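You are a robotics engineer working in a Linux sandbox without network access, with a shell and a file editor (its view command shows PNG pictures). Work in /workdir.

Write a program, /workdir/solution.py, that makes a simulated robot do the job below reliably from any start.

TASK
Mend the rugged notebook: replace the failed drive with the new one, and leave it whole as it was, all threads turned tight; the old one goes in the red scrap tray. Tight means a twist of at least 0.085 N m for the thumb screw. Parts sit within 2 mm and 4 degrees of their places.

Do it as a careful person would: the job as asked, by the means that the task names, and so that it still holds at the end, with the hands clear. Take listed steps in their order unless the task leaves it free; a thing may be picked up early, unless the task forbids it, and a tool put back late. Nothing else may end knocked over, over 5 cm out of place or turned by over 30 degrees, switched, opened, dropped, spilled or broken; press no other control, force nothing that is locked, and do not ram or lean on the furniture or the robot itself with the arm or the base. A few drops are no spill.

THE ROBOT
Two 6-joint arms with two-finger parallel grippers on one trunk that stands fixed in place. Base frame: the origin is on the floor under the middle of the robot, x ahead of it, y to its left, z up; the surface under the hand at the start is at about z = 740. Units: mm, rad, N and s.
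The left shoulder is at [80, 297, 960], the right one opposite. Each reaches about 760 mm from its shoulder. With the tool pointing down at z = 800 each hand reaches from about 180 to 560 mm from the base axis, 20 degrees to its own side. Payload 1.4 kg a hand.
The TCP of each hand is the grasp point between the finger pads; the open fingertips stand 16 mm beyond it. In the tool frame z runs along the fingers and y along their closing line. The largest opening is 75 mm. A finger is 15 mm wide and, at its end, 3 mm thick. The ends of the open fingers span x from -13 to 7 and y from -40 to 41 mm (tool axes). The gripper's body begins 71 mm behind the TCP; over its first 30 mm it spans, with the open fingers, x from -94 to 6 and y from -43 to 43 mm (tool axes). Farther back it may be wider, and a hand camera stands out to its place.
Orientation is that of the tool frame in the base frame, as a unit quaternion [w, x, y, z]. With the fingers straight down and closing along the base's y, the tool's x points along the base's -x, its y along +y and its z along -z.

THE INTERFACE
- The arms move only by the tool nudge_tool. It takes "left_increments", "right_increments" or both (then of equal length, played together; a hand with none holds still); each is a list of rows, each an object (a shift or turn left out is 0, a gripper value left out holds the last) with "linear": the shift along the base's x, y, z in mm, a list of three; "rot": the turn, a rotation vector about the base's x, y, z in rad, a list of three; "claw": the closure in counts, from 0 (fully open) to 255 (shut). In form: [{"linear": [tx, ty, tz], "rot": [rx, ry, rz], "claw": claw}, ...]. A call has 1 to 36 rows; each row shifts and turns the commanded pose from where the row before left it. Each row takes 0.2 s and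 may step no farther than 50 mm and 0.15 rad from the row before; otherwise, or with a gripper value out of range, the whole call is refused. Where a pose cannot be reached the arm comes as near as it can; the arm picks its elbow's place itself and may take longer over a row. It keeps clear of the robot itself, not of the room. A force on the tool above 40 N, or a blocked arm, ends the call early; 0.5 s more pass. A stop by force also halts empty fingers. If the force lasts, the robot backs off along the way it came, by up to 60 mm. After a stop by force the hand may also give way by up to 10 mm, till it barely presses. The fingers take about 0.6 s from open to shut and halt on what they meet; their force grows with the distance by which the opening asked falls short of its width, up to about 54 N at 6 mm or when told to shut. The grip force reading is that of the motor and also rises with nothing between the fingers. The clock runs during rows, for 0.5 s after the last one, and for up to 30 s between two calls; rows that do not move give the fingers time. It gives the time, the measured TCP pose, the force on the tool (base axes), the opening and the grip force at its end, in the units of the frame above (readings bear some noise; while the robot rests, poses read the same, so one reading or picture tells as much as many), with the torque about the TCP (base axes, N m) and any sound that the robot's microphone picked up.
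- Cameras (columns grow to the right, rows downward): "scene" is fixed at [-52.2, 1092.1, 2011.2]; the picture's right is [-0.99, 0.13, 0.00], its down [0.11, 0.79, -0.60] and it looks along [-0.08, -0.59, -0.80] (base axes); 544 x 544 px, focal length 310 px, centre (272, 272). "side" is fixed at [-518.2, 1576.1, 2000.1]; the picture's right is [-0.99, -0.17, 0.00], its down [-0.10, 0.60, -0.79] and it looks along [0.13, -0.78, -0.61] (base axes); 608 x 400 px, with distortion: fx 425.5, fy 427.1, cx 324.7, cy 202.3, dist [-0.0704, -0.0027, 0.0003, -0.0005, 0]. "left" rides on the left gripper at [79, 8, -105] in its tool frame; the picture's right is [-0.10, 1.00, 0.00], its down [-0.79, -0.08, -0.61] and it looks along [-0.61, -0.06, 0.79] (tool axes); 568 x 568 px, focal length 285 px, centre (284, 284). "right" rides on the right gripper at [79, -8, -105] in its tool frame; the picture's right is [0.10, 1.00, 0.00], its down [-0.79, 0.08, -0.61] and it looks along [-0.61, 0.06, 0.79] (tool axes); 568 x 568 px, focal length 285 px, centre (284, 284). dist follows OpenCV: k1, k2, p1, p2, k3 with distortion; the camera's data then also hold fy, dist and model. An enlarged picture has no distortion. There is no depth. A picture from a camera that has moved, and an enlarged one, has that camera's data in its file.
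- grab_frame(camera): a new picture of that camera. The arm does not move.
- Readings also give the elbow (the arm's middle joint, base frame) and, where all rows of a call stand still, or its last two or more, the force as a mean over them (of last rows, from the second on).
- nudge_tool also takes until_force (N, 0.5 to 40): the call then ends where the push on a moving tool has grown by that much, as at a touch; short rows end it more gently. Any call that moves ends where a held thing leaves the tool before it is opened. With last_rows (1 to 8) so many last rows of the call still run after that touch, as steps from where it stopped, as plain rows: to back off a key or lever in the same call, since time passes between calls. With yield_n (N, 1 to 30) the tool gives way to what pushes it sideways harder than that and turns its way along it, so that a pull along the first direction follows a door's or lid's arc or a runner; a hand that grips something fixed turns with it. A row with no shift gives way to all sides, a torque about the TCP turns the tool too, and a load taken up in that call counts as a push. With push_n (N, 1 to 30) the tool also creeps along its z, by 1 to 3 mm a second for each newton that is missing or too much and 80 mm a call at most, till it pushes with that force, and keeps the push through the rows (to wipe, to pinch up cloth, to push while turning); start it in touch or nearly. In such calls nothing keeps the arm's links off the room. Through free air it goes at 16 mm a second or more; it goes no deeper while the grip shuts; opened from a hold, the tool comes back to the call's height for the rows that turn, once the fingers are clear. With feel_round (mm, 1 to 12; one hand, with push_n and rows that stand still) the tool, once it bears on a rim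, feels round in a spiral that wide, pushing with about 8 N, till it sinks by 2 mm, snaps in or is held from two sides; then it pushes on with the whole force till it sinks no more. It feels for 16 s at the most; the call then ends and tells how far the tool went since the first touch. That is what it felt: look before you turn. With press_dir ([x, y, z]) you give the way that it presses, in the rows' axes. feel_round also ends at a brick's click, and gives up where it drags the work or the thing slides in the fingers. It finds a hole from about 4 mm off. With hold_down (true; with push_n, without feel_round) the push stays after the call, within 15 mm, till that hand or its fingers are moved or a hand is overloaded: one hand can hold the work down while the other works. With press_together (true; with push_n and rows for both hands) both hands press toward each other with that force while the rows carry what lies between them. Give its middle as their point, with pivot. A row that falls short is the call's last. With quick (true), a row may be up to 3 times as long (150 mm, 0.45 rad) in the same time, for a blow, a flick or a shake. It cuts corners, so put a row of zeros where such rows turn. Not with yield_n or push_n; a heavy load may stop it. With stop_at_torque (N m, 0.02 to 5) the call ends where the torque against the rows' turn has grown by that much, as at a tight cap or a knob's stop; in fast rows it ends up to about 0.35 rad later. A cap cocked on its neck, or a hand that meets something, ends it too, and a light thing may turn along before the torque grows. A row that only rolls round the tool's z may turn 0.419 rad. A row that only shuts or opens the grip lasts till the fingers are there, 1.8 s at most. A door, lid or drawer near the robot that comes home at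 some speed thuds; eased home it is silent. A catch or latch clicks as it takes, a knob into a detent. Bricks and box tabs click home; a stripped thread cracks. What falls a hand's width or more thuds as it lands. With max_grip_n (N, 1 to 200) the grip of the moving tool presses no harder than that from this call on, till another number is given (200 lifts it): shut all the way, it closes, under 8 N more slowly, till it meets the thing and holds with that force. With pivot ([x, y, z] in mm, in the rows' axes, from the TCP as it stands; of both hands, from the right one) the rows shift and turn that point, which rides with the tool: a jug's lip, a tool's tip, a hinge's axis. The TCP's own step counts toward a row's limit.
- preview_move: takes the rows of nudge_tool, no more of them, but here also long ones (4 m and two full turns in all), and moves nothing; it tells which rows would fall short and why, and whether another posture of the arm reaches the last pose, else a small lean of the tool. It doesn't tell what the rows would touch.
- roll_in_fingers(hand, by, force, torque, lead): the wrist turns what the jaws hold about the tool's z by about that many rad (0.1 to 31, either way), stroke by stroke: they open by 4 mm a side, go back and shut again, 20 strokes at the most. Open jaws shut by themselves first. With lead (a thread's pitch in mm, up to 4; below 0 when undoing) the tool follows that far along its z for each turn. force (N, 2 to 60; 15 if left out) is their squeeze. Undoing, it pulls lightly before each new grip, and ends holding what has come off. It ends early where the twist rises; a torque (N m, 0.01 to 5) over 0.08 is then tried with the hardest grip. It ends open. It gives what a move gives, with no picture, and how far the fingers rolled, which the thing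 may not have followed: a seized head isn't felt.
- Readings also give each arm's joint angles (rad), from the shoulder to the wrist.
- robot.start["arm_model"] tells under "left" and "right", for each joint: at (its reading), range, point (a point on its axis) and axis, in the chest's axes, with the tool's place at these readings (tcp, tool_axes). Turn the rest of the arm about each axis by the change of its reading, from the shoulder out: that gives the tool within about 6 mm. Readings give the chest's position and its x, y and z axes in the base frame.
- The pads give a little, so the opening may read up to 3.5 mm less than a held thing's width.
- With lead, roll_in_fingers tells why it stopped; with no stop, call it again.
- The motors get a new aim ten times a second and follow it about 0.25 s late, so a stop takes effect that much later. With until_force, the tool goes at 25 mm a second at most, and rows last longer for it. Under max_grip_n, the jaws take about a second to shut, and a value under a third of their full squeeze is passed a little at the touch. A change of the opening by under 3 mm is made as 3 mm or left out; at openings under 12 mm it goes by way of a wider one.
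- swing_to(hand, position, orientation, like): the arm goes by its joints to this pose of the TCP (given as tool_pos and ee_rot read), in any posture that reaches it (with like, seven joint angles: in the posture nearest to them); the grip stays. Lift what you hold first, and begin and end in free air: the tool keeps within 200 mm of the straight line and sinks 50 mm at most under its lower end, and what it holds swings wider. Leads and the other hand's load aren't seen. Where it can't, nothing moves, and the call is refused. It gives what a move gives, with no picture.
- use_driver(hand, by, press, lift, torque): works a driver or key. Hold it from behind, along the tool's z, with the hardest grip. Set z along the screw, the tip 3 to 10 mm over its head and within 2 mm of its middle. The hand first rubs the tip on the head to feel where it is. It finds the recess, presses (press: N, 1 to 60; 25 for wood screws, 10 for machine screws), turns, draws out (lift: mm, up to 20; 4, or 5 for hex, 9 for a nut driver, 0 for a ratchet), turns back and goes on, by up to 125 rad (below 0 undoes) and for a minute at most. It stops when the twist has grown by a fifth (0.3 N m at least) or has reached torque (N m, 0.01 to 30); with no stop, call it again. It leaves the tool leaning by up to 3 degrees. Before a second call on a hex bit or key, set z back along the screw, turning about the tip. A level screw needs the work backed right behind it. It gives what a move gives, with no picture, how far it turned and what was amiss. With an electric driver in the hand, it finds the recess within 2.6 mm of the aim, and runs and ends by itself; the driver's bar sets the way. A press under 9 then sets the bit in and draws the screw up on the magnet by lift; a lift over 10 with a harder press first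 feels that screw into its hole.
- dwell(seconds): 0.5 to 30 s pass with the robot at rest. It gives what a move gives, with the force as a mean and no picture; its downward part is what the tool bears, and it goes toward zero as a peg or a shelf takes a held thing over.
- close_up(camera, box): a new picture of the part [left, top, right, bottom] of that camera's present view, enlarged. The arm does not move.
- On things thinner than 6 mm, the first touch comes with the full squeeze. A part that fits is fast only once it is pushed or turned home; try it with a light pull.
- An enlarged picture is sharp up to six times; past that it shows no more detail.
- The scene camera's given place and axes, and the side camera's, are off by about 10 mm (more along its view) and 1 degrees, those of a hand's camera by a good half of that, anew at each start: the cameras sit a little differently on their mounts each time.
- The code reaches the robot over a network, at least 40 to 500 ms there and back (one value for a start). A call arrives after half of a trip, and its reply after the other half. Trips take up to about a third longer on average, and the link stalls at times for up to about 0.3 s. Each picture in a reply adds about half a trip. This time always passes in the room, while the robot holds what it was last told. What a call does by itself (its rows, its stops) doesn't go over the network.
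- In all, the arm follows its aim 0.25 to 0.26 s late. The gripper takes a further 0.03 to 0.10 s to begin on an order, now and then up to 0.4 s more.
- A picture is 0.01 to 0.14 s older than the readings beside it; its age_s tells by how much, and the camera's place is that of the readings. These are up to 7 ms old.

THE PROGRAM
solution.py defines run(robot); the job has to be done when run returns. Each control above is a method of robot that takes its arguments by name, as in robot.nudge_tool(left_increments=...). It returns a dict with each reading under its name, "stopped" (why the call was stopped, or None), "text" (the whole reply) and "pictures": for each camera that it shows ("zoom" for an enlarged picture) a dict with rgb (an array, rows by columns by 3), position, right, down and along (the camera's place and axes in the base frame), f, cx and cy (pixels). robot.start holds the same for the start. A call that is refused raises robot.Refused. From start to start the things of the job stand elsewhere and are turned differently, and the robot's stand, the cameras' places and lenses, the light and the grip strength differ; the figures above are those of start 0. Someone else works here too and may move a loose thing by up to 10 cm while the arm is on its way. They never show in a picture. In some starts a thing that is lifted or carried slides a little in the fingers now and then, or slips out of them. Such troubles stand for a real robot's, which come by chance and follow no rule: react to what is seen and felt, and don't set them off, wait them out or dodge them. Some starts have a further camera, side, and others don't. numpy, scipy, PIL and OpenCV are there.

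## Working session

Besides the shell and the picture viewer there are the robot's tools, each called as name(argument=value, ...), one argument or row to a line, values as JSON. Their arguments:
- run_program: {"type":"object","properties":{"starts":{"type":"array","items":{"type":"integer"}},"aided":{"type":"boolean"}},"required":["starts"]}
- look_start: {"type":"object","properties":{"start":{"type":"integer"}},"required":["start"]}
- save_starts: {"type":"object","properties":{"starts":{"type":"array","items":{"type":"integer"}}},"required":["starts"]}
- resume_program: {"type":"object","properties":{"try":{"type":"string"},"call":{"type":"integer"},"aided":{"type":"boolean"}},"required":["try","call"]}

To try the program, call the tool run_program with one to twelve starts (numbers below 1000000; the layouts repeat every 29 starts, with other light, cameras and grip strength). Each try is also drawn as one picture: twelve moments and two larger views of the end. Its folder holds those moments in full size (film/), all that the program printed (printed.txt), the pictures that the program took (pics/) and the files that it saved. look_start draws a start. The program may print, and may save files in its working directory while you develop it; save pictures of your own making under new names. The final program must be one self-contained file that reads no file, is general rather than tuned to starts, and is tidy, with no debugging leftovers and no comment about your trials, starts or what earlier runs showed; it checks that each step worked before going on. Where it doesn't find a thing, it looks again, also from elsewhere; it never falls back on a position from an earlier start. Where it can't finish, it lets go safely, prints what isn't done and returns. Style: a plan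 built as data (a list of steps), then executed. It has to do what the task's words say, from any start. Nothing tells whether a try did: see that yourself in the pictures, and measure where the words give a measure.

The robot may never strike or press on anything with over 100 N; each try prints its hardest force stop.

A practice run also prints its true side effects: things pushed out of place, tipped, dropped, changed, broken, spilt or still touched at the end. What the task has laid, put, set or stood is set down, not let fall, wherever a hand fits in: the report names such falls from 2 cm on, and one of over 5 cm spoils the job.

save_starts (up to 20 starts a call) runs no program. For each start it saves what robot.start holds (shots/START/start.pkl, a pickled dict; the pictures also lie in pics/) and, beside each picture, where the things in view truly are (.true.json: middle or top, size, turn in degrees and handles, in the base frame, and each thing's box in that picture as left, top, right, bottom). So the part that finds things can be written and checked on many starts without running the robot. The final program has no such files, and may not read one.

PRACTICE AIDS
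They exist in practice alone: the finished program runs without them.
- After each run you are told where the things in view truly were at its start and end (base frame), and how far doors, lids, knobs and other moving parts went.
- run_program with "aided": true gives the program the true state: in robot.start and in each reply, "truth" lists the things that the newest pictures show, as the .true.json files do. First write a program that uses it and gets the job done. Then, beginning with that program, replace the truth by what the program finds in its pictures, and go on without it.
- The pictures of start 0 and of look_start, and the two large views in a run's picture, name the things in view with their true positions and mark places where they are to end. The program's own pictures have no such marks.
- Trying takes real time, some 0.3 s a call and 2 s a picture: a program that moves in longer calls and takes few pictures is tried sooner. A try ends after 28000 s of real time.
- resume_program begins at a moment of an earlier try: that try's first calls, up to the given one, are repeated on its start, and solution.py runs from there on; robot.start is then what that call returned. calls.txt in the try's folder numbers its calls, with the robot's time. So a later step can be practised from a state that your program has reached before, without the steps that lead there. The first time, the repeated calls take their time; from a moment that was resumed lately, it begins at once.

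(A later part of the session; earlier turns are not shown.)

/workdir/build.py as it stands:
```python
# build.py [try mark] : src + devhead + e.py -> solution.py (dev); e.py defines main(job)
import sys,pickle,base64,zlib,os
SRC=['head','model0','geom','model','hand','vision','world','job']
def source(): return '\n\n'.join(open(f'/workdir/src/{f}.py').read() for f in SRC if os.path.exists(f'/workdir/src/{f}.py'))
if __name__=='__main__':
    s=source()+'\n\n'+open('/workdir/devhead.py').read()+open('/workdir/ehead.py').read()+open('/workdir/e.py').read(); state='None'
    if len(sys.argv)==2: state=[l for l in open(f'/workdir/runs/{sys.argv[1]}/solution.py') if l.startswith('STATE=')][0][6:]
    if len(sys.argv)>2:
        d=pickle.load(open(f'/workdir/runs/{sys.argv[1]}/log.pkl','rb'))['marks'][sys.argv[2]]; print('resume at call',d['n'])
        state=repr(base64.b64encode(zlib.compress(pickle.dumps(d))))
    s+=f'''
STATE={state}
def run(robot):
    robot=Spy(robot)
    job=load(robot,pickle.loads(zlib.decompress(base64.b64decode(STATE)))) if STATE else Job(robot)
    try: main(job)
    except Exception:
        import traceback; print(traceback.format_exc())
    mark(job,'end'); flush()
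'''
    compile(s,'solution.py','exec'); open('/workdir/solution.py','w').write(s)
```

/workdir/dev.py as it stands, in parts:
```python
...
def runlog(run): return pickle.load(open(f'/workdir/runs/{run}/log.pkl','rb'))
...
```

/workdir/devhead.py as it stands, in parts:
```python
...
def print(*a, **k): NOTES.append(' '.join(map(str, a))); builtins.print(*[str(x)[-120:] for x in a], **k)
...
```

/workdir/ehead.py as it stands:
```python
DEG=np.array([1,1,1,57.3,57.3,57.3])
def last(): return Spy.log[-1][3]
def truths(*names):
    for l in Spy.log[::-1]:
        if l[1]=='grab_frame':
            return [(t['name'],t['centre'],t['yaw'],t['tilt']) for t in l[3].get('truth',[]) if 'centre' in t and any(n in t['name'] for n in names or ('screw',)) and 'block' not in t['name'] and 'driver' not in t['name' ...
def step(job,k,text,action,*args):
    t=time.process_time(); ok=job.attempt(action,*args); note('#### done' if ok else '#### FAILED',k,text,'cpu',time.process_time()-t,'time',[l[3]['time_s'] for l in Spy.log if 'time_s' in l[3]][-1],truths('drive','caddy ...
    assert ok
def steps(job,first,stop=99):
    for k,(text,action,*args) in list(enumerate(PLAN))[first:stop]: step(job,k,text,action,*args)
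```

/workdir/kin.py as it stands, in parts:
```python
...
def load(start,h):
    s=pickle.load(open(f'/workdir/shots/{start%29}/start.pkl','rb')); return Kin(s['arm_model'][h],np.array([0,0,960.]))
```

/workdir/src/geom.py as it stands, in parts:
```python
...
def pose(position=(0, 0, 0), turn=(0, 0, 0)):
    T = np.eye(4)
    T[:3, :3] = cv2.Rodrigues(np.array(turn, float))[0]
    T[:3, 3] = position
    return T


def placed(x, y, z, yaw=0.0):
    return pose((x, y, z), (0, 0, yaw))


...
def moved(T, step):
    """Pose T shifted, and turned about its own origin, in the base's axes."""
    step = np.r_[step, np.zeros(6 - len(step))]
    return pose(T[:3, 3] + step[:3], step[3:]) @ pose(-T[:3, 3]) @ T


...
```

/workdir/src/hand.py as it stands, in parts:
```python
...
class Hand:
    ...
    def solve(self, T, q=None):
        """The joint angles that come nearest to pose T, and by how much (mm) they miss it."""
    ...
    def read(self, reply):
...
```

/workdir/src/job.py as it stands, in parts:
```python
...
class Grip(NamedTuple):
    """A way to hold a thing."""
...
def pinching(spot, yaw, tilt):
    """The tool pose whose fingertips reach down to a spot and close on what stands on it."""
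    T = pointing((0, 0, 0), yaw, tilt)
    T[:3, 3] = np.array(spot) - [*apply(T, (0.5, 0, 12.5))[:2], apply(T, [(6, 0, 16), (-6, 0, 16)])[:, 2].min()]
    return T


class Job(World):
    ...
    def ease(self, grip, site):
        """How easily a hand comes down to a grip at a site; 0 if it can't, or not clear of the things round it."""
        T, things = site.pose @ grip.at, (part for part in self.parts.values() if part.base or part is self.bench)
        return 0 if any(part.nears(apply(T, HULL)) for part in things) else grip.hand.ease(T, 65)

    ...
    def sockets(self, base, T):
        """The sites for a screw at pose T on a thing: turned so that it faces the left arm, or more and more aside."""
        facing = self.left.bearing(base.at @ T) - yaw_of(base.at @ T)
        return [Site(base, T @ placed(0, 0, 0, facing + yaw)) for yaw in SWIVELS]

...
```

```bash
cd /workdir && cat > e.py <<'E'
def main(job):
    global LEFT_AREA
    steps(job,0,2)
    if job.notebook.at[0,3]<410:
        LEFT_AREA=(-60,270); steps(job,2,3); LEFT_AREA=(-60,200); job.parts['battery'].at=moved(job.parts['battery'].at,(20,-55,0))
    else: steps(job,2,3)
    steps(job,3); step(job,'fin','finish',Job.finish)
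E
python build.py
```

```text
(no output)
```

run_program(
  starts=[129,59,60,65,66,72,74,76,77,87,91,98],
  aided=true,
)

```text
start 129: the program ran to its end; ended at 2350 s after 936 calls; force stops 0; side effects: none; picture: runs/058_start129/film.png
truly, at the start (base frame, mm): service cover middle [411.0, 215.0, 789.0], turned -90.0 degrees; drive middle [237.0, -125.0, 750.0], turned 110.0 degrees; clip-in battery middle [323.0, 215.0, 782.0], turned -90.0 degrees; thumb screw middle [461.0, 303.0, 786.0], turned -90.0 degrees; red scrap tray top [474.0, -65.0, 744.0], turned -86.0 degrees; rugged notebook middle [385.0, 215.0, 771.0], turned -90.0 degrees; screw block middle [360.0, -50.0, 748.0], turned -90.0 degrees; red scrap tray middle [474.0, -65.0, 752.0], turned -86.0 degrees; notebook leaflet middle [616.0, 317.0, 873.0], turned -90.0 degrees; cooler clip middle [279.0, -315.0, 762.0], turned -90.0 degrees; parts block middle [255.0, -385.0, 746.0], turned -90.0 degrees; mainboard middle [435.0, -395.0, 769.0], turned -90.0 degrees
truly, at the end (base frame, mm): service cover middle [411.0, 215.0, 789.0], turned -90.0 degrees; drive middle [411.0, 155.0, 771.0], turned -90.0 degrees; clip-in battery middle [323.0, 215.0, 782.0], turned -90.0 degrees; thumb screw middle [461.0, 127.0, 786.0], turned 175.0 degrees; failed drive middle [484.0, -49.0, 754.0], turned -85.0 degrees; red scrap tray top [474.0, -65.0, 744.0], turned -86.0 degrees; beeper middle [279.0, -405.0, 754.0], turned -90.0 degrees; cooler clip middle [279.0, -360.0, 762.0], turned -90.0 degrees; steel thumb nut middle [231.0, -407.0, 757.0], turned 90.0 degrees; steel thumb nut middle [231.0, -453.0, 757.0], turned 90.0 degrees; parts block middle [255.0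, -385.0, 746.0], turned -90.0 degrees; steel thumb nut middle [231.0, -361.0, 757.0], turned 90.0 degrees; cooler clip middle [279.0, -315.0, 762.0], turned -90.0 degrees; steel thumb nut middle [231.0, -315.0, 757.0], turned 90.0 degrees; mainboard middle [435.0, -395.0, 769.0], turned -90.0 degrees; processor pad middle [250.0, -535.0, 746.0], turned -90.0 degrees
I don't see the battery where it should be
stopped in row 5 (left hand): the held thing left the tool; the commanded pose is now the measured one

start 59: the program ran to its end; ended at 2132 s after 830 calls; force stops 0; side effects: none; picture: runs/058_start59/film.png
truly, at the start (base frame, mm): service cover middle [461.0, 165.0, 789.0], turned -90.0 degrees; drive middle [290.0, -130.0, 750.0], turned -110.0 degrees; clip-in battery middle [373.0, 165.0, 782.0], turned -90.0 degrees; thumb screw middle [511.0, 253.0, 786.0], turned -90.0 degrees; thumb screw middle [511.0, 77.0, 786.0], turned -90.0 degrees; red scrap tray top [548.0, -148.0, 744.0], turned -107.0 degrees; screw block middle [410.0, -100.0, 748.0], turned -90.0 degrees; white precision screwdriver middle [280.0, 695.0, 747.0], turned -178.0 degrees; blue precision screwdriver middle [322.0, 695.0, 747.0], turned 4.0 degrees; red scrap tray middle [548.0, -148.0, 752.0], turned -107.0 degrees; cooler clip middle [329.0, -365.0, 762.0], turned -90.0 degrees; red precision screwdriver middle [372.0, 695.0, 747.0], turned 4.0 degrees; yellow precision screwdriver middle [421.0, 695.0, 747.0], turned 2.0 degrees; rugged notebook middle [435.0, 165.0, 771.0], turned -90.0 degrees; parts block middle [305.0, -435.0, 746.0], turned -90.0 degrees; green precision screwdriver middle [269.0, 830.0, 747.0], turned -5.0 degrees
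truly, at the end (base frame, mm): service cover middle [461.0, 166.0, 789.0], turned -90.0 degrees; drive middle [461.0, 106.0, 771.0], turned -90.0 degrees; clip-in battery middle [373.0, 165.0, 782.0], turned -90.0 degrees; thumb screw middle [511.0, 78.0, 786.0], turned 164.0 degrees; failed drive middle [529.0, -158.0, 754.0], turned -108.0 degrees; red scrap tray top [548.0, -148.0, 744.0], turned -107.0 degrees; cooler clip middle [329.0, -410.0, 762.0], turned -90.0 degrees; steel thumb nut middle [281.0, -411.0, 757.0], turned 90.0 degrees; steel thumb nut middle [281.0, -457.0, 757.0], turned 90.0 degrees; cooler clip middle [329.0, -365.0, 762.0], turned -90.0 degrees; beeper middle [329.0, -455.0, 754.0], turned -90.0 degrees; steel thumb nut middle [281.0, -365.0, 757.0], turned 90.0 degrees; parts block middle [305.0, -435.0, 746.0], turned -90.0 degrees; steel thumb nut middle [281.0, -503.0, 757.0], turned 90.0 degrees; processor pad middle [300.0, -585.0, 746.0], turned -90.0 degrees; mainboard middle [485.0, -445.0, 769.0], turned -90.0 degrees

start 60: the program ran to its end; ended at 2083 s after 870 calls; force stops 0; side effects: none; picture: runs/058_start60/film.png
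truly, at the start (base frame, mm): service cover middle [511.0, 115.0, 789.0], turned -90.0 degrees; drive middle [334.0, -162.0, 750.0], turned -56.0 degrees; clip-in battery middle [423.0, 115.0, 782.0], turned -90.0 degrees; thumb screw middle [561.0, 203.0, 786.0], turned -90.0 degrees; thumb screw middle [561.0, 27.0, 786.0], turned -90.0 degrees; red scrap tray top [559.0, -190.0, 744.0], turned -90.0 degrees; screw block middle [460.0, -150.0, 748.0], turned -90.0 degrees; white precision screwdriver middle [330.0, 645.0, 747.0], turned -178.0 degrees; steel thumb nut middle [331.0, -415.0, 757.0], turned 90.0 degrees; cooler clip middle [379.0, -415.0, 762.0], turned -90.0 degrees; blue precision screwdriver middle [372.0, 645.0, 747.0], turned 4.0 degrees; red scrap tray middle [559.0, -190.0, 752.0], turned -90.0 degrees; red precision screwdriver middle [422.0, 645.0, 747.0], turned 4.0 degrees; steel thumb nut middle [331.0, -461.0, 757.0], turned 90.0 degrees; cooler clip middle [379.0, -460.0, 762.0], turned -90.0 degrees; yellow precision screwdriver middle [471.0, 645.0, 747.0], turned 2.0 degrees
truly, at the end (base frame, mm): service cover middle [511.0, 115.0, 789.0], turned -90.0 degrees; drive middle [511.0, 55.0, 771.0], turned -90.0 degrees; clip-in battery middle [423.0, 115.0, 783.0], turned -90.0 degrees; thumb screw middle [561.0, 27.0, 786.0], turned -158.0 degrees; failed drive middle [559.0, -190.0, 754.0], turned -90.0 degrees; red scrap tray top [559.0, -190.0, 744.0], turned -90.0 degrees; steel thumb nut middle [331.0, -415.0, 757.0], turned 90.0 degrees; cooler clip middle [379.0, -415.0, 762.0], turned -90.0 degrees; steel thumb nut middle [331.0, -461.0, 757.0], turned 90.0 degrees; cooler clip middle [379.0, -460.0, 762.0], turned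 -90.0 degrees; steel thumb nut middle [331.0, -507.0, 757.0], turned 90.0 degrees; parts block middle [355.0, -485.0, 746.0], turned -90.0 degrees; beeper middle [379.0, -505.0, 754.0], turned -90.0 degrees; steel thumb nut middle [331.0, -553.0, 757.0], turned 90.0 degrees; white precision screwdriver middle [330.0, 645.0, 747.0], turned -178.0 degrees; processor pad middle [350.0, -635.0, 746.0], turned -90.0 degrees

start 65: the program ran to its end; ended at 2381 s after 890 calls; force stops 0; side effects: none; picture: runs/058_start65/film.png
truly, at the start (base frame, mm): service cover middle [461.0, 165.0, 789.0], turned -90.0 degrees; drive middle [293.0, -140.0, 750.0], turned -137.0 degrees; clip-in battery middle [373.0, 165.0, 782.0], turned -90.0 degrees; thumb screw middle [511.0, 253.0, 786.0], turned -90.0 degrees; red scrap tray top [523.0, -142.0, 744.0], turned -91.0 degrees; rugged notebook middle [435.0, 165.0, 771.0], turned -90.0 degrees; screw block middle [410.0, -100.0, 748.0], turned -90.0 degrees; red scrap tray middle [523.0, -142.0, 752.0], turned -91.0 degrees; cooler clip middle [329.0, -365.0, 762.0], turned -90.0 degrees; steel thumb nut middle [281.0, -365.0, 757.0], turned 90.0 degrees; notebook leaflet middle [689.0, 113.0, 873.0], turned -91.0 degrees; parts block middle [305.0, -435.0, 746.0], turned -90.0 degrees; mainboard middle [485.0, -445.0, 769.0], turned -90.0 degrees
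truly, at the end (base frame, mm): service cover middle [461.0, 165.0, 789.0], turned -90.0 degrees; drive middle [461.0, 105.0, 771.0], turned -90.0 degrees; clip-in battery middle [373.0, 165.0, 782.0], turned -90.0 degrees; thumb screw middle [511.0, 77.0, 786.0], turned 172.0 degrees; failed drive middle [507.0, -155.0, 754.0], turned -92.0 degrees; red scrap tray top [523.0, -142.0, 744.0], turned -91.0 degrees; cooler clip middle [329.0, -410.0, 762.0], turned -90.0 degrees; cooler clip middle [329.0, -365.0, 762.0], turned -90.0 degrees; steel thumb nut middle [281.0, -411.0, 757.0], turned 90.0 degrees; beeper middle [329.0, -455.0, 754.0], turned -90.0 degrees; steel thumb nut middle [281.0, -457.0, 757.0], turned 90.0 degrees; steel thumb nut middle [281.0, -365.0, 757.0], turned 90.0 degrees; parts block middle [305.0, -435.0, 746.0], turned -90.0 degrees; steel thumb nut middle [281.0, -503.0, 757.0], turned 90.0 degrees; processor pad middle [300.0, -585.0, 746.0], turned -90.0 degrees; mainboard middle [485.0, -445.0, 769.0], turned -90.0 degrees
stopped in row 11 (left hand): the held thing left the tool; the commanded pose is now the measured one

start 66: the program ran to its end; ended at 2240 s after 839 calls; force stops 0; side effects: none; picture: runs/058_start66/film.png
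truly, at the start (base frame, mm): service cover middle [461.0, 165.0, 789.0], turned -90.0 degrees; drive middle [288.0, -136.0, 750.0], turned -50.0 degrees; clip-in battery middle [373.0, 165.0, 782.0], turned -90.0 degrees; thumb screw middle [511.0, 253.0, 786.0], turned -90.0 degrees; thumb screw middle [511.0, 77.0, 786.0], turned -90.0 degrees; red scrap tray top [505.0, -156.0, 744.0], turned -87.0 degrees; screw block middle [410.0, -100.0, 748.0], turned -90.0 degrees; rugged notebook middle [435.0, 165.0, 771.0], turned -90.0 degrees; red scrap tray middle [505.0, -156.0, 752.0], turned -87.0 degrees; cooler clip middle [329.0, -365.0, 762.0], turned -90.0 degrees; notebook leaflet middle [675.0, 199.0, 873.0], turned -91.0 degrees; parts block middle [305.0, -435.0, 746.0], turned -90.0 degrees
truly, at the end (base frame, mm): service cover middle [460.0, 166.0, 789.0], turned -90.0 degrees; drive middle [460.0, 106.0, 771.0], turned -90.0 degrees; clip-in battery middle [372.0, 166.0, 782.0], turned -90.0 degrees; thumb screw middle [510.0, 78.0, 786.0], turned -162.0 degrees; failed drive middle [489.0, -170.0, 754.0], turned -87.0 degrees; red scrap tray top [505.0, -156.0, 744.0], turned -87.0 degrees; cooler clip middle [329.0, -410.0, 762.0], turned -90.0 degrees; steel thumb nut middle [281.0, -411.0, 757.0], turned 90.0 degrees; cooler clip middle [329.0, -365.0, 762.0], turned -90.0 degrees; beeper middle [329.0, -455.0, 754.0], turned -90.0 degrees; steel thumb nut middle [281.0, -457.0, 757.0], turned 90.0 degrees; steel thumb nut middle [281.0, -365.0, 757.0], turned 90.0 degrees; parts block middle [305.0, -435.0, 746.0], turned -90.0 degrees; steel thumb nut middle [281.0, -503.0, 757.0], turned 90.0 degrees; processor pad middle [300.0,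 -585.0, 746.0], turned -90.0 degrees; mainboard middle [485.0, -445.0, 769.0], turned -90.0 degrees

start 72: the program ran to its end; ended at 1188 s after 450 calls; force stops 0; side effects: none; picture: runs/058_start72/film.png
truly, at the start (base frame, mm): service cover middle [461.0, 165.0, 789.0], turned -90.0 degrees; drive middle [293.0, -130.0, 750.0], turned 171.0 degrees; clip-in battery middle [373.0, 165.0, 782.0], turned -90.0 degrees; thumb screw middle [511.0, 253.0, 786.0], turned -90.0 degrees; red scrap tray top [568.0, -120.0, 744.0], turned -101.0 degrees; rugged notebook middle [435.0, 165.0, 771.0], turned -90.0 degrees; screw block middle [410.0, -100.0, 748.0], turned -90.0 degrees; cooler clip middle [329.0, -365.0, 762.0], turned -90.0 degrees; steel thumb nut middle [281.0, -365.0, 757.0], turned 90.0 degrees; red scrap tray middle [568.0, -120.0, 752.0], turned -101.0 degrees; notebook leaflet middle [683.0, 187.0, 873.0], turned -90.0 degrees; cooler clip middle [329.0, -410.0, 762.0], turned -90.0 degrees; parts block middle [305.0, -435.0, 746.0], turned -90.0 degrees; mainboard middle [485.0, -445.0, 769.0], turned -90.0 degrees
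truly, at the end (base frame, mm): steel caddy middle [457.0, 208.0, 780.0], turned -89.0 degrees; service cover middle [384.0, 500.0, 746.0], turned 0.0 degrees; drive middle [293.0, -130.0, 750.0], turned 171.0 degrees; clip-in battery middle [361.0, 387.0, 754.0], turned 0.0 degrees; thumb screw middle [409.0, -60.0, 756.0], turned -156.0 degrees; thumb screw middle [410.0, -139.0, 756.0], turned -163.0 degrees; thumb screw middle [409.0, -99.0, 756.0], turned -159.0 degrees; failed drive middle [461.0, 105.0, 771.0], turned -90.0 degrees; red scrap tray top [568.0, -120.0, 744.0], turned -101.0 degrees; rugged notebook middle [435.0, 165.0, 771.0], turned -90.0 degrees; cooler clip middle [329.0, -410.0, 762.0], turned -90.0 degrees; steel thumb nut middle [281.0, -411.0, 757.0], turned 90.0 degrees; cooler clip middle [329.0, -365.0, 762.0], turned -90.0 degrees; beeper middle [329.0, -455.0, 754.0], turned -90.0 degrees; steel thumb nut middle [281.0, -457.0, 757.0], turned 90.0 degrees; steel thumb nut middle [281.0, -365.0, 757.0], turned 90.0 degrees
stopped in row 12 (left hand): the held thing left the tool; the commanded pose is now the measured one
I don't find the caddy
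I don't see the caddy where it should be
I don't see the caddy where it should be
I don't see the caddy where it should be
I don't see the caddy where it should be
I don't see the caddy where it should be
I don't see the caddy where it should be
      ~~~~^^^^^^^^^^^^^^^^^^^^^^^^^
  File "solution.py", line 1656, in step
    assert ok
           ^^
AssertionError

start 74: the program ran to its end; ended at 2174 s after 923 calls; force stops 0; side effects: none; picture: runs/058_start74/film.png
truly, at the start (base frame, mm): service cover middle [511.0, 115.0, 789.0], turned -90.0 degrees; drive middle [377.0, -146.0, 750.0], turned -95.0 degrees; clip-in battery middle [423.0, 115.0, 782.0], turned -90.0 degrees; thumb screw middle [561.0, 203.0, 786.0], turned -90.0 degrees; thumb screw middle [561.0, 27.0, 786.0], turned -90.0 degrees; red scrap tray top [599.0, -180.0, 744.0], turned -88.0 degrees; screw block middle [460.0, -150.0, 748.0], turned -90.0 degrees; rugged notebook middle [485.0, 115.0, 771.0], turned -90.0 degrees; steel thumb nut middle [331.0, -415.0, 757.0], turned 90.0 degrees; cooler clip middle [379.0, -415.0, 762.0], turned -90.0 degrees; red scrap tray middle [599.0, -180.0, 752.0], turned -88.0 degrees; cooler clip middle [379.0, -460.0, 762.0], turned -90.0 degrees; parts block middle [355.0, -485.0, 746.0], turned -90.0 degrees
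truly, at the end (base frame, mm): service cover middle [510.0, 115.0, 789.0], turned -90.0 degrees; drive middle [511.0, 55.0, 771.0], turned -90.0 degrees; clip-in battery middle [423.0, 115.0, 783.0], turned -90.0 degrees; thumb screw middle [561.0, 27.0, 786.0], turned 127.0 degrees; failed drive middle [587.0, -194.0, 754.0], turned -88.0 degrees; red scrap tray top [599.0, -180.0, 744.0], turned -88.0 degrees; steel thumb nut middle [331.0, -415.0, 757.0], turned 90.0 degrees; cooler clip middle [379.0, -415.0, 762.0], turned -90.0 degrees; steel thumb nut middle [331.0, -461.0, 757.0], turned 90.0 degrees; cooler clip middle [379.0, -460.0, 762.0], turned -90.0 degrees; steel thumb nut middle [331.0, -507.0, 757.0], turned 90.0 degrees; parts block middle [355.0, -485.0, 746.0], turned -90.0 degrees; beeper middle [379.0, -505.0, 754.0], turned -90.0 degrees; steel thumb nut middle [331.0, -553.0, 757.0], turned 90.0 degrees; white precision screwdriver middle [330.0, 645.0, 747.0], turned -178.0 degrees; blue precision screwdriver middle [372.0, 645.0, 747.0], turned 4.0 degrees

start 76: the program ran to its end; ended at 1998 s after 827 calls; force stops 0; side effects: none; picture: runs/058_start76/film.png
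truly, at the start (base frame, mm): service cover middle [461.0, 165.0, 789.0], turned -90.0 degrees; drive middle [301.0, -136.0, 750.0], turned 11.0 degrees; clip-in battery middle [373.0, 165.0, 782.0], turned -90.0 degrees; thumb screw middle [511.0, 253.0, 786.0], turned -90.0 degrees; red scrap tray top [516.0, -148.0, 744.0], turned -93.0 degrees; rugged notebook middle [435.0, 165.0, 771.0], turned -90.0 degrees; screw block middle [410.0, -100.0, 748.0], turned -90.0 degrees; red scrap tray middle [516.0, -148.0, 752.0], turned -93.0 degrees; cooler clip middle [329.0, -365.0, 762.0], turned -90.0 degrees; steel thumb nut middle [281.0, -365.0, 757.0], turned 90.0 degrees; notebook leaflet middle [690.0, 168.0, 873.0], turned -91.0 degrees; parts block middle [305.0, -435.0, 746.0], turned -90.0 degrees; mainboard middle [485.0, -445.0, 769.0], turned -90.0 degrees
truly, at the end (base frame, mm): service cover middle [460.0, 165.0, 789.0], turned -90.0 degrees; drive middle [460.0, 105.0, 771.0], turned -90.0 degrees; clip-in battery middle [372.0, 165.0, 782.0], turned -90.0 degrees; thumb screw middle [510.0, 77.0, 786.0], turned -140.0 degrees; failed drive middle [500.0, -159.0, 754.0], turned -93.0 degrees; red scrap tray top [516.0, -148.0, 744.0], turned -93.0 degrees; cooler clip middle [329.0, -410.0, 762.0], turned -90.0 degrees; steel thumb nut middle [281.0, -411.0, 757.0], turned 90.0 degrees; steel thumb nut middle [281.0, -457.0, 757.0], turned 90.0 degrees; cooler clip middle [329.0, -365.0, 762.0], turned -90.0 degrees; beeper middle [329.0, -455.0, 754.0], turned -90.0 degrees; steel thumb nut middle [281.0, -365.0, 757.0], turned 90.0 degrees; parts block middle [305.0, -435.0, 746.0], turned -90.0 degrees; steel thumb nut middle [281.0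, -503.0, 757.0], turned 90.0 degrees; processor pad middle [300.0, -585.0, 746.0], turned -90.0 degrees; mainboard middle [485.0, -445.0, 769.0], turned -90.0 degrees

start 77: the program ran to its end; ended at 366 s after 126 calls; force stops 0; side effects: none; picture: runs/058_start77/film.png
truly, at the start (base frame, mm): service cover middle [511.0, 115.0, 789.0], turned -90.0 degrees; drive middle [329.0, -221.0, 750.0], turned 6.0 degrees; clip-in battery middle [423.0, 115.0, 782.0], turned -90.0 degrees; thumb screw middle [561.0, 203.0, 786.0], turned -90.0 degrees; thumb screw middle [561.0, 27.0, 786.0], turned -90.0 degrees; red scrap tray top [560.0, -173.0, 744.0], turned -89.0 degrees; screw block middle [460.0, -150.0, 748.0], turned -90.0 degrees; rugged notebook middle [485.0, 115.0, 771.0], turned -90.0 degrees; red scrap tray middle [560.0, -173.0, 752.0], turned -89.0 degrees; steel thumb nut middle [331.0, -415.0, 757.0], turned 90.0 degrees; cooler clip middle [379.0, -415.0, 762.0], turned -90.0 degrees; cooler clip middle [379.0, -460.0, 762.0], turned -90.0 degrees; parts block middle [355.0, -485.0, 746.0], turned -90.0 degrees
truly, at the end (base frame, mm): service cover middle [511.0, 115.0, 789.0], turned -90.0 degrees; drive middle [329.0, -221.0, 750.0], turned 6.0 degrees; clip-in battery middle [421.0, 341.0, 754.0], turned 0.0 degrees; thumb screw middle [561.0, 203.0, 791.0], turned -148.0 degrees; thumb screw middle [561.0, 27.0, 786.0], turned -90.0 degrees; red scrap tray top [560.0, -173.0, 744.0], turned -89.0 degrees; rugged notebook middle [485.0, 115.0, 771.0], turned -90.0 degrees; notebook leaflet middle [734.0, 115.0, 873.0], turned -90.0 degrees; steel thumb nut middle [331.0, -415.0, 757.0], turned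 90.0 degrees; cooler clip middle [379.0, -415.0, 762.0], turned -90.0 degrees; cooler clip middle [379.0, -460.0, 762.0], turned -90.0 degrees; steel thumb nut middle [331.0, -461.0, 757.0], turned 90.0 degrees; steel thumb nut middle [331.0, -507.0, 757.0], turned 90.0 degrees; parts block middle [355.0, -485.0, 746.0], turned -90.0 degrees; beeper middle [379.0, -505.0, 754.0], turned -90.0 degrees; steel thumb nut middle [331.0, -553.0, 757.0], turned 90.0 degrees
I find no way for the left screw
I find no way for the left screw
I find no way for the left screw
I find no way for the left screw
I find no way for the left screw
I find no way for the left screw
I find no way for the left screw
I find no way for the left screw
      ~~~~^^^^^^^^^^^^^^^^^^^^^^^^^
  File "solution.py", line 1656, in step
    assert ok
           ^^
AssertionError

start 87: the program ran to its end; ended at 2405 s after 1013 calls; force stops 0; side effects: none; picture: runs/058_start87/film.png
truly, at the start (base frame, mm): service cover middle [561.0, 215.0, 789.0], turned -90.0 degrees; drive middle [396.0, -91.0, 750.0], turned -44.0 degrees; clip-in battery middle [473.0, 215.0, 782.0], turned -90.0 degrees; red scrap tray top [639.0, -67.0, 744.0], turned -78.0 degrees; screw block middle [510.0, -50.0, 748.0], turned -90.0 degrees; steel thumb nut middle [381.0, -315.0, 757.0], turned 90.0 degrees; cooler clip middle [429.0, -315.0, 762.0], turned -90.0 degrees; steel thumb nut middle [381.0, -361.0, 757.0], turned 90.0 degrees; cooler clip middle [429.0, -360.0, 762.0], turned -90.0 degrees; white precision screwdriver middle [380.0, 745.0, 747.0], turned -178.0 degrees; parts block middle [405.0, -385.0, 746.0], turned -90.0 degrees; blue precision screwdriver middle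 [422.0, 745.0, 747.0], turned 4.0 degrees; steel thumb nut middle [381.0, -407.0, 757.0], turned 90.0 degrees; beeper middle [429.0, -405.0, 754.0], turned -90.0 degrees; red scrap tray middle [639.0, -67.0, 752.0], turned -78.0 degrees; red precision screwdriver middle [472.0, 745.0, 747.0], turned 4.0 degrees
truly, at the end (base frame, mm): service cover middle [562.0, 214.0, 789.0], turned -90.0 degrees; drive middle [562.0, 155.0, 771.0], turned -90.0 degrees; clip-in battery middle [474.0, 215.0, 782.0], turned -90.0 degrees; thumb screw middle [612.0, 127.0, 786.0], turned 167.0 degrees; failed drive middle [630.0, -85.0, 754.0], turned -78.0 degrees; red scrap tray top [639.0, -67.0, 744.0], turned -78.0 degrees; steel thumb nut middle [381.0, -407.0, 757.0], turned 90.0 degrees; steel thumb nut middle [381.0, -453.0, 757.0], turned 90.0 degrees; steel thumb nut middle [381.0, -361.0, 757.0], turned 90.0 degrees; beeper middle [429.0, -405.0, 754.0], turned -90.0 degrees; cooler clip middle [429.0, -360.0, 762.0], turned -90.0 degrees; parts block middle [405.0, -385.0, 746.0], turned -90.0 degrees; steel thumb nut middle [381.0, -315.0, 757.0], turned 90.0 degrees; cooler clip middle [429.0, -315.0, 762.0], turned -90.0 degrees; processor pad middle [400.0, -535.0, 746.0], turned -90.0 degrees; finned cooler middle [390.0, -650.0, 758.0], turned -86.0 degrees
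the fingers have missed the inner screw
the left hand has fallen short
I don't see the cover where it should be

start 91: the program ran to its end; ended at 2360 s after 1041 calls; force stops 0; side effects: none; picture: runs/058_start91/film.png
truly, at the start (base frame, mm): service cover middle [561.0, 215.0, 789.0], turned -90.0 degrees; drive middle [376.0, -40.0, 750.0], turned 77.0 degrees; clip-in battery middle [473.0, 215.0, 782.0], turned -90.0 degrees; thumb screw middle [611.0, 303.0, 786.0], turned -90.0 degrees; red scrap tray top [732.0, -59.0, 744.0], turned -87.0 degrees; screw block middle [510.0, -50.0, 748.0], turned -90.0 degrees; steel thumb nut middle [381.0, -315.0, 757.0], turned 90.0 degrees; cooler clip middle [429.0, -315.0, 762.0], turned -90.0 degrees; steel thumb nut middle [381.0, -361.0, 757.0], turned 90.0 degrees; white precision screwdriver middle [380.0, 745.0, 747.0], turned -178.0 degrees; cooler clip middle [429.0, -360.0, 762.0], turned -90.0 degrees; blue precision screwdriver middle [422.0, 745.0, 747.0], turned 4.0 degrees; parts block middle [405.0, -385.0, 746.0], turned -90.0 degrees; steel thumb nut middle [381.0, -407.0, 757.0], turned 90.0 degrees; beeper middle [429.0, -405.0, 754.0], turned -90.0 degrees; red precision screwdriver middle [472.0, 745.0, 747.0], turned 4.0 degrees
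truly, at the end (base frame, mm): service cover middle [561.0, 215.0, 789.0], turned -90.0 degrees; drive middle [561.0, 155.0, 771.0], turned -90.0 degrees; clip-in battery middle [473.0, 215.0, 783.0], turned -90.0 degrees; thumb screw middle [611.0, 127.0, 786.0], turned 78.0 degrees; failed drive middle [716.0, -77.0, 754.0], turned -87.0 degrees; red scrap tray top [732.0, -59.0, 744.0], turned -87.0 degrees; steel thumb nut middle [381.0, -407.0, 757.0], turned 90.0 degrees; steel thumb nut middle [381.0, -453.0, 757.0], turned 90.0 degrees; steel thumb nut middle [381.0, -361.0, 757.0], turned 90.0 degrees; beeper middle [429.0, -405.0, 754.0], turned -90.0 degrees; cooler clip middle [429.0, -360.0, 762.0], turned -90.0 degrees; parts block middle [405.0, -385.0, 746.0], turned -90.0 degrees; steel thumb nut middle [381.0, -315.0, 757.0], turned 90.0 degrees; cooler clip middle [429.0, -315.0, 762.0], turned -90.0 degrees; processor pad middle [400.0, -535.0, 746.0], turned -90.0 degrees; finned cooler middle [390.0, -650.0, 758.0], turned -86.0 degrees
stopped in row 6 (left hand): the held thing left the tool; the commanded pose is now the measured one
the cover doesn't sit right
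the fingers have missed the right screw

start 98: the program ran to its end; ended at 2218 s after 849 calls; force stops 0; side effects: none; picture: runs/058_start98/film.png
truly, at the start (base frame, mm): service cover middle [511.0, 215.0, 789.0], turned -90.0 degrees; drive middle [354.0, -87.0, 750.0], turned 37.0 degrees; clip-in battery middle [423.0, 215.0, 782.0], turned -90.0 degrees; thumb screw middle [561.0, 303.0, 786.0], turned -90.0 degrees; red scrap tray top [578.0, -58.0, 744.0], turned -100.0 degrees; rugged notebook middle [485.0, 215.0, 771.0], turned -90.0 degrees; screw block middle [460.0, -50.0, 748.0], turned -90.0 degrees; steel thumb nut middle [331.0, -315.0, 757.0], turned 90.0 degrees; cooler clip middle [379.0, -315.0, 762.0], turned -90.0 degrees; steel thumb nut middle [331.0, -361.0, 757.0], turned 90.0 degrees; cooler clip middle [379.0, -360.0, 762.0], turned -90.0 degrees; red scrap tray middle [578.0, -58.0, 752.0], turned -100.0 degrees; parts block middle [355.0, -385.0, 746.0], turned -90.0 degrees; notebook leaflet middle [730.0, 265.0, 873.0], turned -87.0 degrees; beeper middle [379.0, -405.0, 754.0], turned -90.0 degrees
truly, at the end (base frame, mm): service cover middle [511.0, 216.0, 789.0], turned -90.0 degrees; drive middle [511.0, 155.0, 771.0], turned -90.0 degrees; clip-in battery middle [423.0, 215.0, 782.0], turned -90.0 degrees; thumb screw middle [561.0, 127.0, 786.0], turned 121.0 degrees; failed drive middle [562.0, -71.0, 754.0], turned -100.0 degrees; red scrap tray top [578.0, -58.0, 744.0], turned -100.0 degrees; steel thumb nut middle [331.0, -407.0, 757.0], turned 90.0 degrees; steel thumb nut middle [331.0, -453.0, 757.0], turned 90.0 degrees; steel thumb nut middle [331.0, -361.0, 757.0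], turned 90.0 degrees; beeper middle [379.0, -405.0, 754.0], turned -90.0 degrees; cooler clip middle [379.0, -360.0, 762.0], turned -90.0 degrees; parts block middle [355.0, -385.0, 746.0], turned -90.0 degrees; steel thumb nut middle [331.0, -315.0, 757.0], turned 90.0 degrees; cooler clip middle [379.0, -315.0, 762.0], turned -90.0 degrees; processor pad middle [350.0, -535.0, 746.0], turned -90.0 degrees; mainboard middle [535.0, -395.0, 769.0], turned -90.0 degrees
stopped in row 17 (left hand): the held thing left the tool; the commanded pose is now the measured one
```

```bash
cd /workdir; grep -a -E "guess block|done 1 " runs/058_start77/notes.txt | cut -c1-200; cat > r77.py <<'E'
exec(open("/workdir/dev.py").read())
for run in sys.argv[1:]:
    L=runlog(run); job=load(None,L['marks']['3']); hand=job.left; screw=job.parts['left screw']
    print(run,job.parts['block'].at[:3,3],job.notebook.at[:3,3],hand.points[0],hand.points[1])
    for y in (-40,0):
        site=job.sockets(job.parts['block'],placed(0,y,16))[0]
        out=[]
        for tilt in (.65,.72,.8,.87,.95,1.0):
            g=Grip(hand,pinching((0,0,1),0,tilt),12,False,0); q,m=hand.solve(site.pose@g.at)
            out.append(f'{tilt}: q2={q[2]:.2f} m={m:.1f} e={job.ease(g,site):.2f} nb={max(job.ease(g._replace(at=pinching((0,0,1),yaw,tilt)),screw.site) for yaw in (0,)):.2f}')
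        print(y,' | '.join(out))
E
OMP_NUM_THREADS=1 python r77.py 058_start77 058_start74 058_start60; grep -a "route left screw" runs/058*/notes.txt | cut -c1-90
```

```text
[24] guess block 0.83 [ 449.8  -156.41  740.  ] -3.14 notebook:0.92 cover:0.99 battery:1.00 block:0.61 left screw:1.00 right screw:1.00 [-1.2   3.05  0.01  0.   -0.   -0.85]
[24] guess block 0.83 [ 449.8  -156.41  740.  ] 0.00 notebook:0.92 cover:0.99 battery:1.00 block:0.61 left screw:1.00 right screw:1.00 [-1.2   3.05  0.01  0.   -0.   -0.85]
[24] guess block 0.63 [ 551.13 -124.41  740.  ] -1.57 notebook:0.92 cover:0.99 battery:1.00 block:0.66 left screw:1.00 right screw:1.00 [ 3.85  2.53  0.01 -0.    0.    0.63]
[24] guess block 0.63 [ 551.13 -124.41  740.  ] 1.57 notebook:0.92 cover:0.99 battery:1.00 block:0.66 left screw:1.00 right screw:1.00 [ 3.85  2.53  0.01 -0.    0.    0.63]
[24] #### done 1 find the screw block cpu 2.64 time 58.40 [('service cover', [511.0, 115.0, 789.0], -90.0, 0), ('drive', [329.0, -221.0, 750.0], 6.0, 0), ('clip-in battery', [423.0, 115.0, 782.0], -90
058_start77 [ 553.32 -122.37  740.01] [476.06 110.26 740.03] [ 60.1 299.8 919.1] [ 77.9 290.7 960. ]
-40 0.65: q2=0.48 m=23.9 e=0.00 nb=1.16 | 0.72: q2=0.48 m=13.2 e=0.00 nb=1.25 | 0.8: q2=0.48 m=1.2 e=0.00 nb=1.35 | 0.87: q2=0.75 m=0.0 e=0.00 nb=0.00 | 0.95: q2=0.94 m=0.0 e=0.00 nb=0.00 | 1.0: q2=1.04 m=0.0 e=0.00 nb=0.00
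0 0.65: q2=0.48 m=3.2 e=0.00 nb=1.16 | 0.72: q2=0.72 m=0.0 e=0.00 nb=1.25 | 0.8: q2=0.95 m=0.0 e=0.00 nb=1.35 | 0.87: q2=1.10 m=0.0 e=0.00 nb=0.00 | 0.95: q2=1.23 m=0.0 e=0.00 nb=0.00 | 1.0: q2=1.30 m=0.0 e=0.00 nb=0.00
058_start74 [ 454.49 -150.81  739.97] [481.56 113.84 740.1 ] [ 59.9 300.1 919.2] [ 77.5 290.7 960.1]
-40 0.65: q2=0.75 m=0.0 e=0.17 nb=1.10 | 0.72: q2=0.96 m=0.0 e=0.38 nb=1.20 | 0.8: q2=1.13 m=0.0 e=0.55 nb=1.30 | 0.87: q2=1.25 m=0.0 e=0.67 nb=1.39 | 0.95: q2=1.37 m=0.0 e=0.79 nb=0.00 | 1.0: q2=1.43 m=0.0 e=0.00 nb=0.00
0 0.65: q2=1.10 m=0.0 e=0.00 nb=1.10 | 0.72: q2=1.24 m=0.0 e=0.00 nb=1.20 | 0.8: q2=1.37 m=0.0 e=0.00 nb=1.30 | 0.87: q2=1.47 m=0.0 e=0.00 nb=1.39 | 0.95: q2=1.57 m=0.0 e=0.00 nb=0.00 | 1.0: q2=1.63 m=0.0 e=0.00 nb=0.00
058_start60 [ 454.23 -143.96  739.97] [476.95 121.03 740.05] [ 60.  299.9 919. ] [ 76.7 310.8 959.9]
-40 0.65: q2=0.90 m=0.0 e=0.32 nb=1.19 | 0.72: q2=1.07 m=0.0 e=0.49 nb=1.29 | 0.8: q2=1.23 m=0.0 e=0.65 nb=1.39 | 0.87: q2=1.34 m=0.0 e=0.76 nb=1.46 | 0.95: q2=1.45 m=0.0 e=0.87 nb=0.00 | 1.0: q2=1.50 m=0.0 e=0.00 nb=0.00
0 0.65: q2=1.20 m=0.0 e=0.00 nb=1.19 | 0.72: q2=1.33 m=0.0 e=0.00 nb=1.29 | 0.8: q2=1.45 m=0.0 e=0.00 nb=1.39 | 0.87: q2=1.55 m=0.0 e=0.00 nb=1.46 | 0.95: q2=1.64 m=0.0 e=0.00 nb=0.00 | 1.0: q2=1.69 m=0.0 e=0.00 nb=0.00
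runs/058_start129/notes.txt:[108] route left screw left 12.80 0.25 0.50 block [  0. -40.  
runs/058_start129/notes.txt:[717] route left screw left 12.80 0.25 0.50 notebook [76.  88.
runs/058_start59/notes.txt:[109] route left screw left 12.80 0.25 0.50 block [  0. -40.  1
runs/058_start59/notes.txt:[598] route left screw left 12.80 0.25 0.50 notebook [76.  88. 
runs/058_start60/notes.txt:[107] route left screw left 12.80 0.72 0.49 block [  0. -40.  1
runs/058_start60/notes.txt:[631] route left screw left 12.80 0.72 0.50 notebook [76.  88. 
runs/058_start65/notes.txt:[144] route left screw left 12.80 0.25 0.50 block [  0. -40.  1
runs/058_start65/notes.txt:[613] route left screw left 12.80 0.25 0.50 notebook [76.  88. 
runs/058_start66/notes.txt:[108] route left screw left 12.80 0.25 0.50 block [  0. -40.  1
runs/058_start66/notes.txt:[580] route left screw left 12.80 0.25 0.50 notebook [76.  88. 
runs/058_start72/notes.txt:[113] route left screw left 12.80 0.45 0.50 block [  0. -40.  1
runs/058_start74/notes.txt:[112] route left screw left 12.80 0.72 0.38 block [  0. -40.  1
runs/058_start74/notes.txt:[661] route left screw left 12.80 0.80 0.50 notebook [76.  88. 
runs/058_start76/notes.txt:[111] route left screw left 12.80 0.35 0.50 block [  0. -40.  1
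runs/058_start76/notes.txt:[597] route left screw left 12.80 0.35 0.50 notebook [76.  88. 
runs/058_start87/notes.txt:[121] route left screw left 12.80 0.55 0.43 block [  0. -40.  1
runs/058_start87/notes.txt:[700] route left screw left 12.80 0.55 0.41 notebook [76.  88. 
runs/058_start91/notes.txt:[125] route left screw left 12.80 0.55 0.50 block [  0. -40.  1
runs/058_start91/notes.txt:[763] route left screw left 12.80 0.55 0.50 notebook [76.  88. 
runs/058_start98/notes.txt:[109] route left screw left 12.80 0.45 0.50 block [  0. -40.  1
runs/058_start98/notes.txt:[594] route left screw left 12.80 0.45 0.50 notebook [76.  88. 
```

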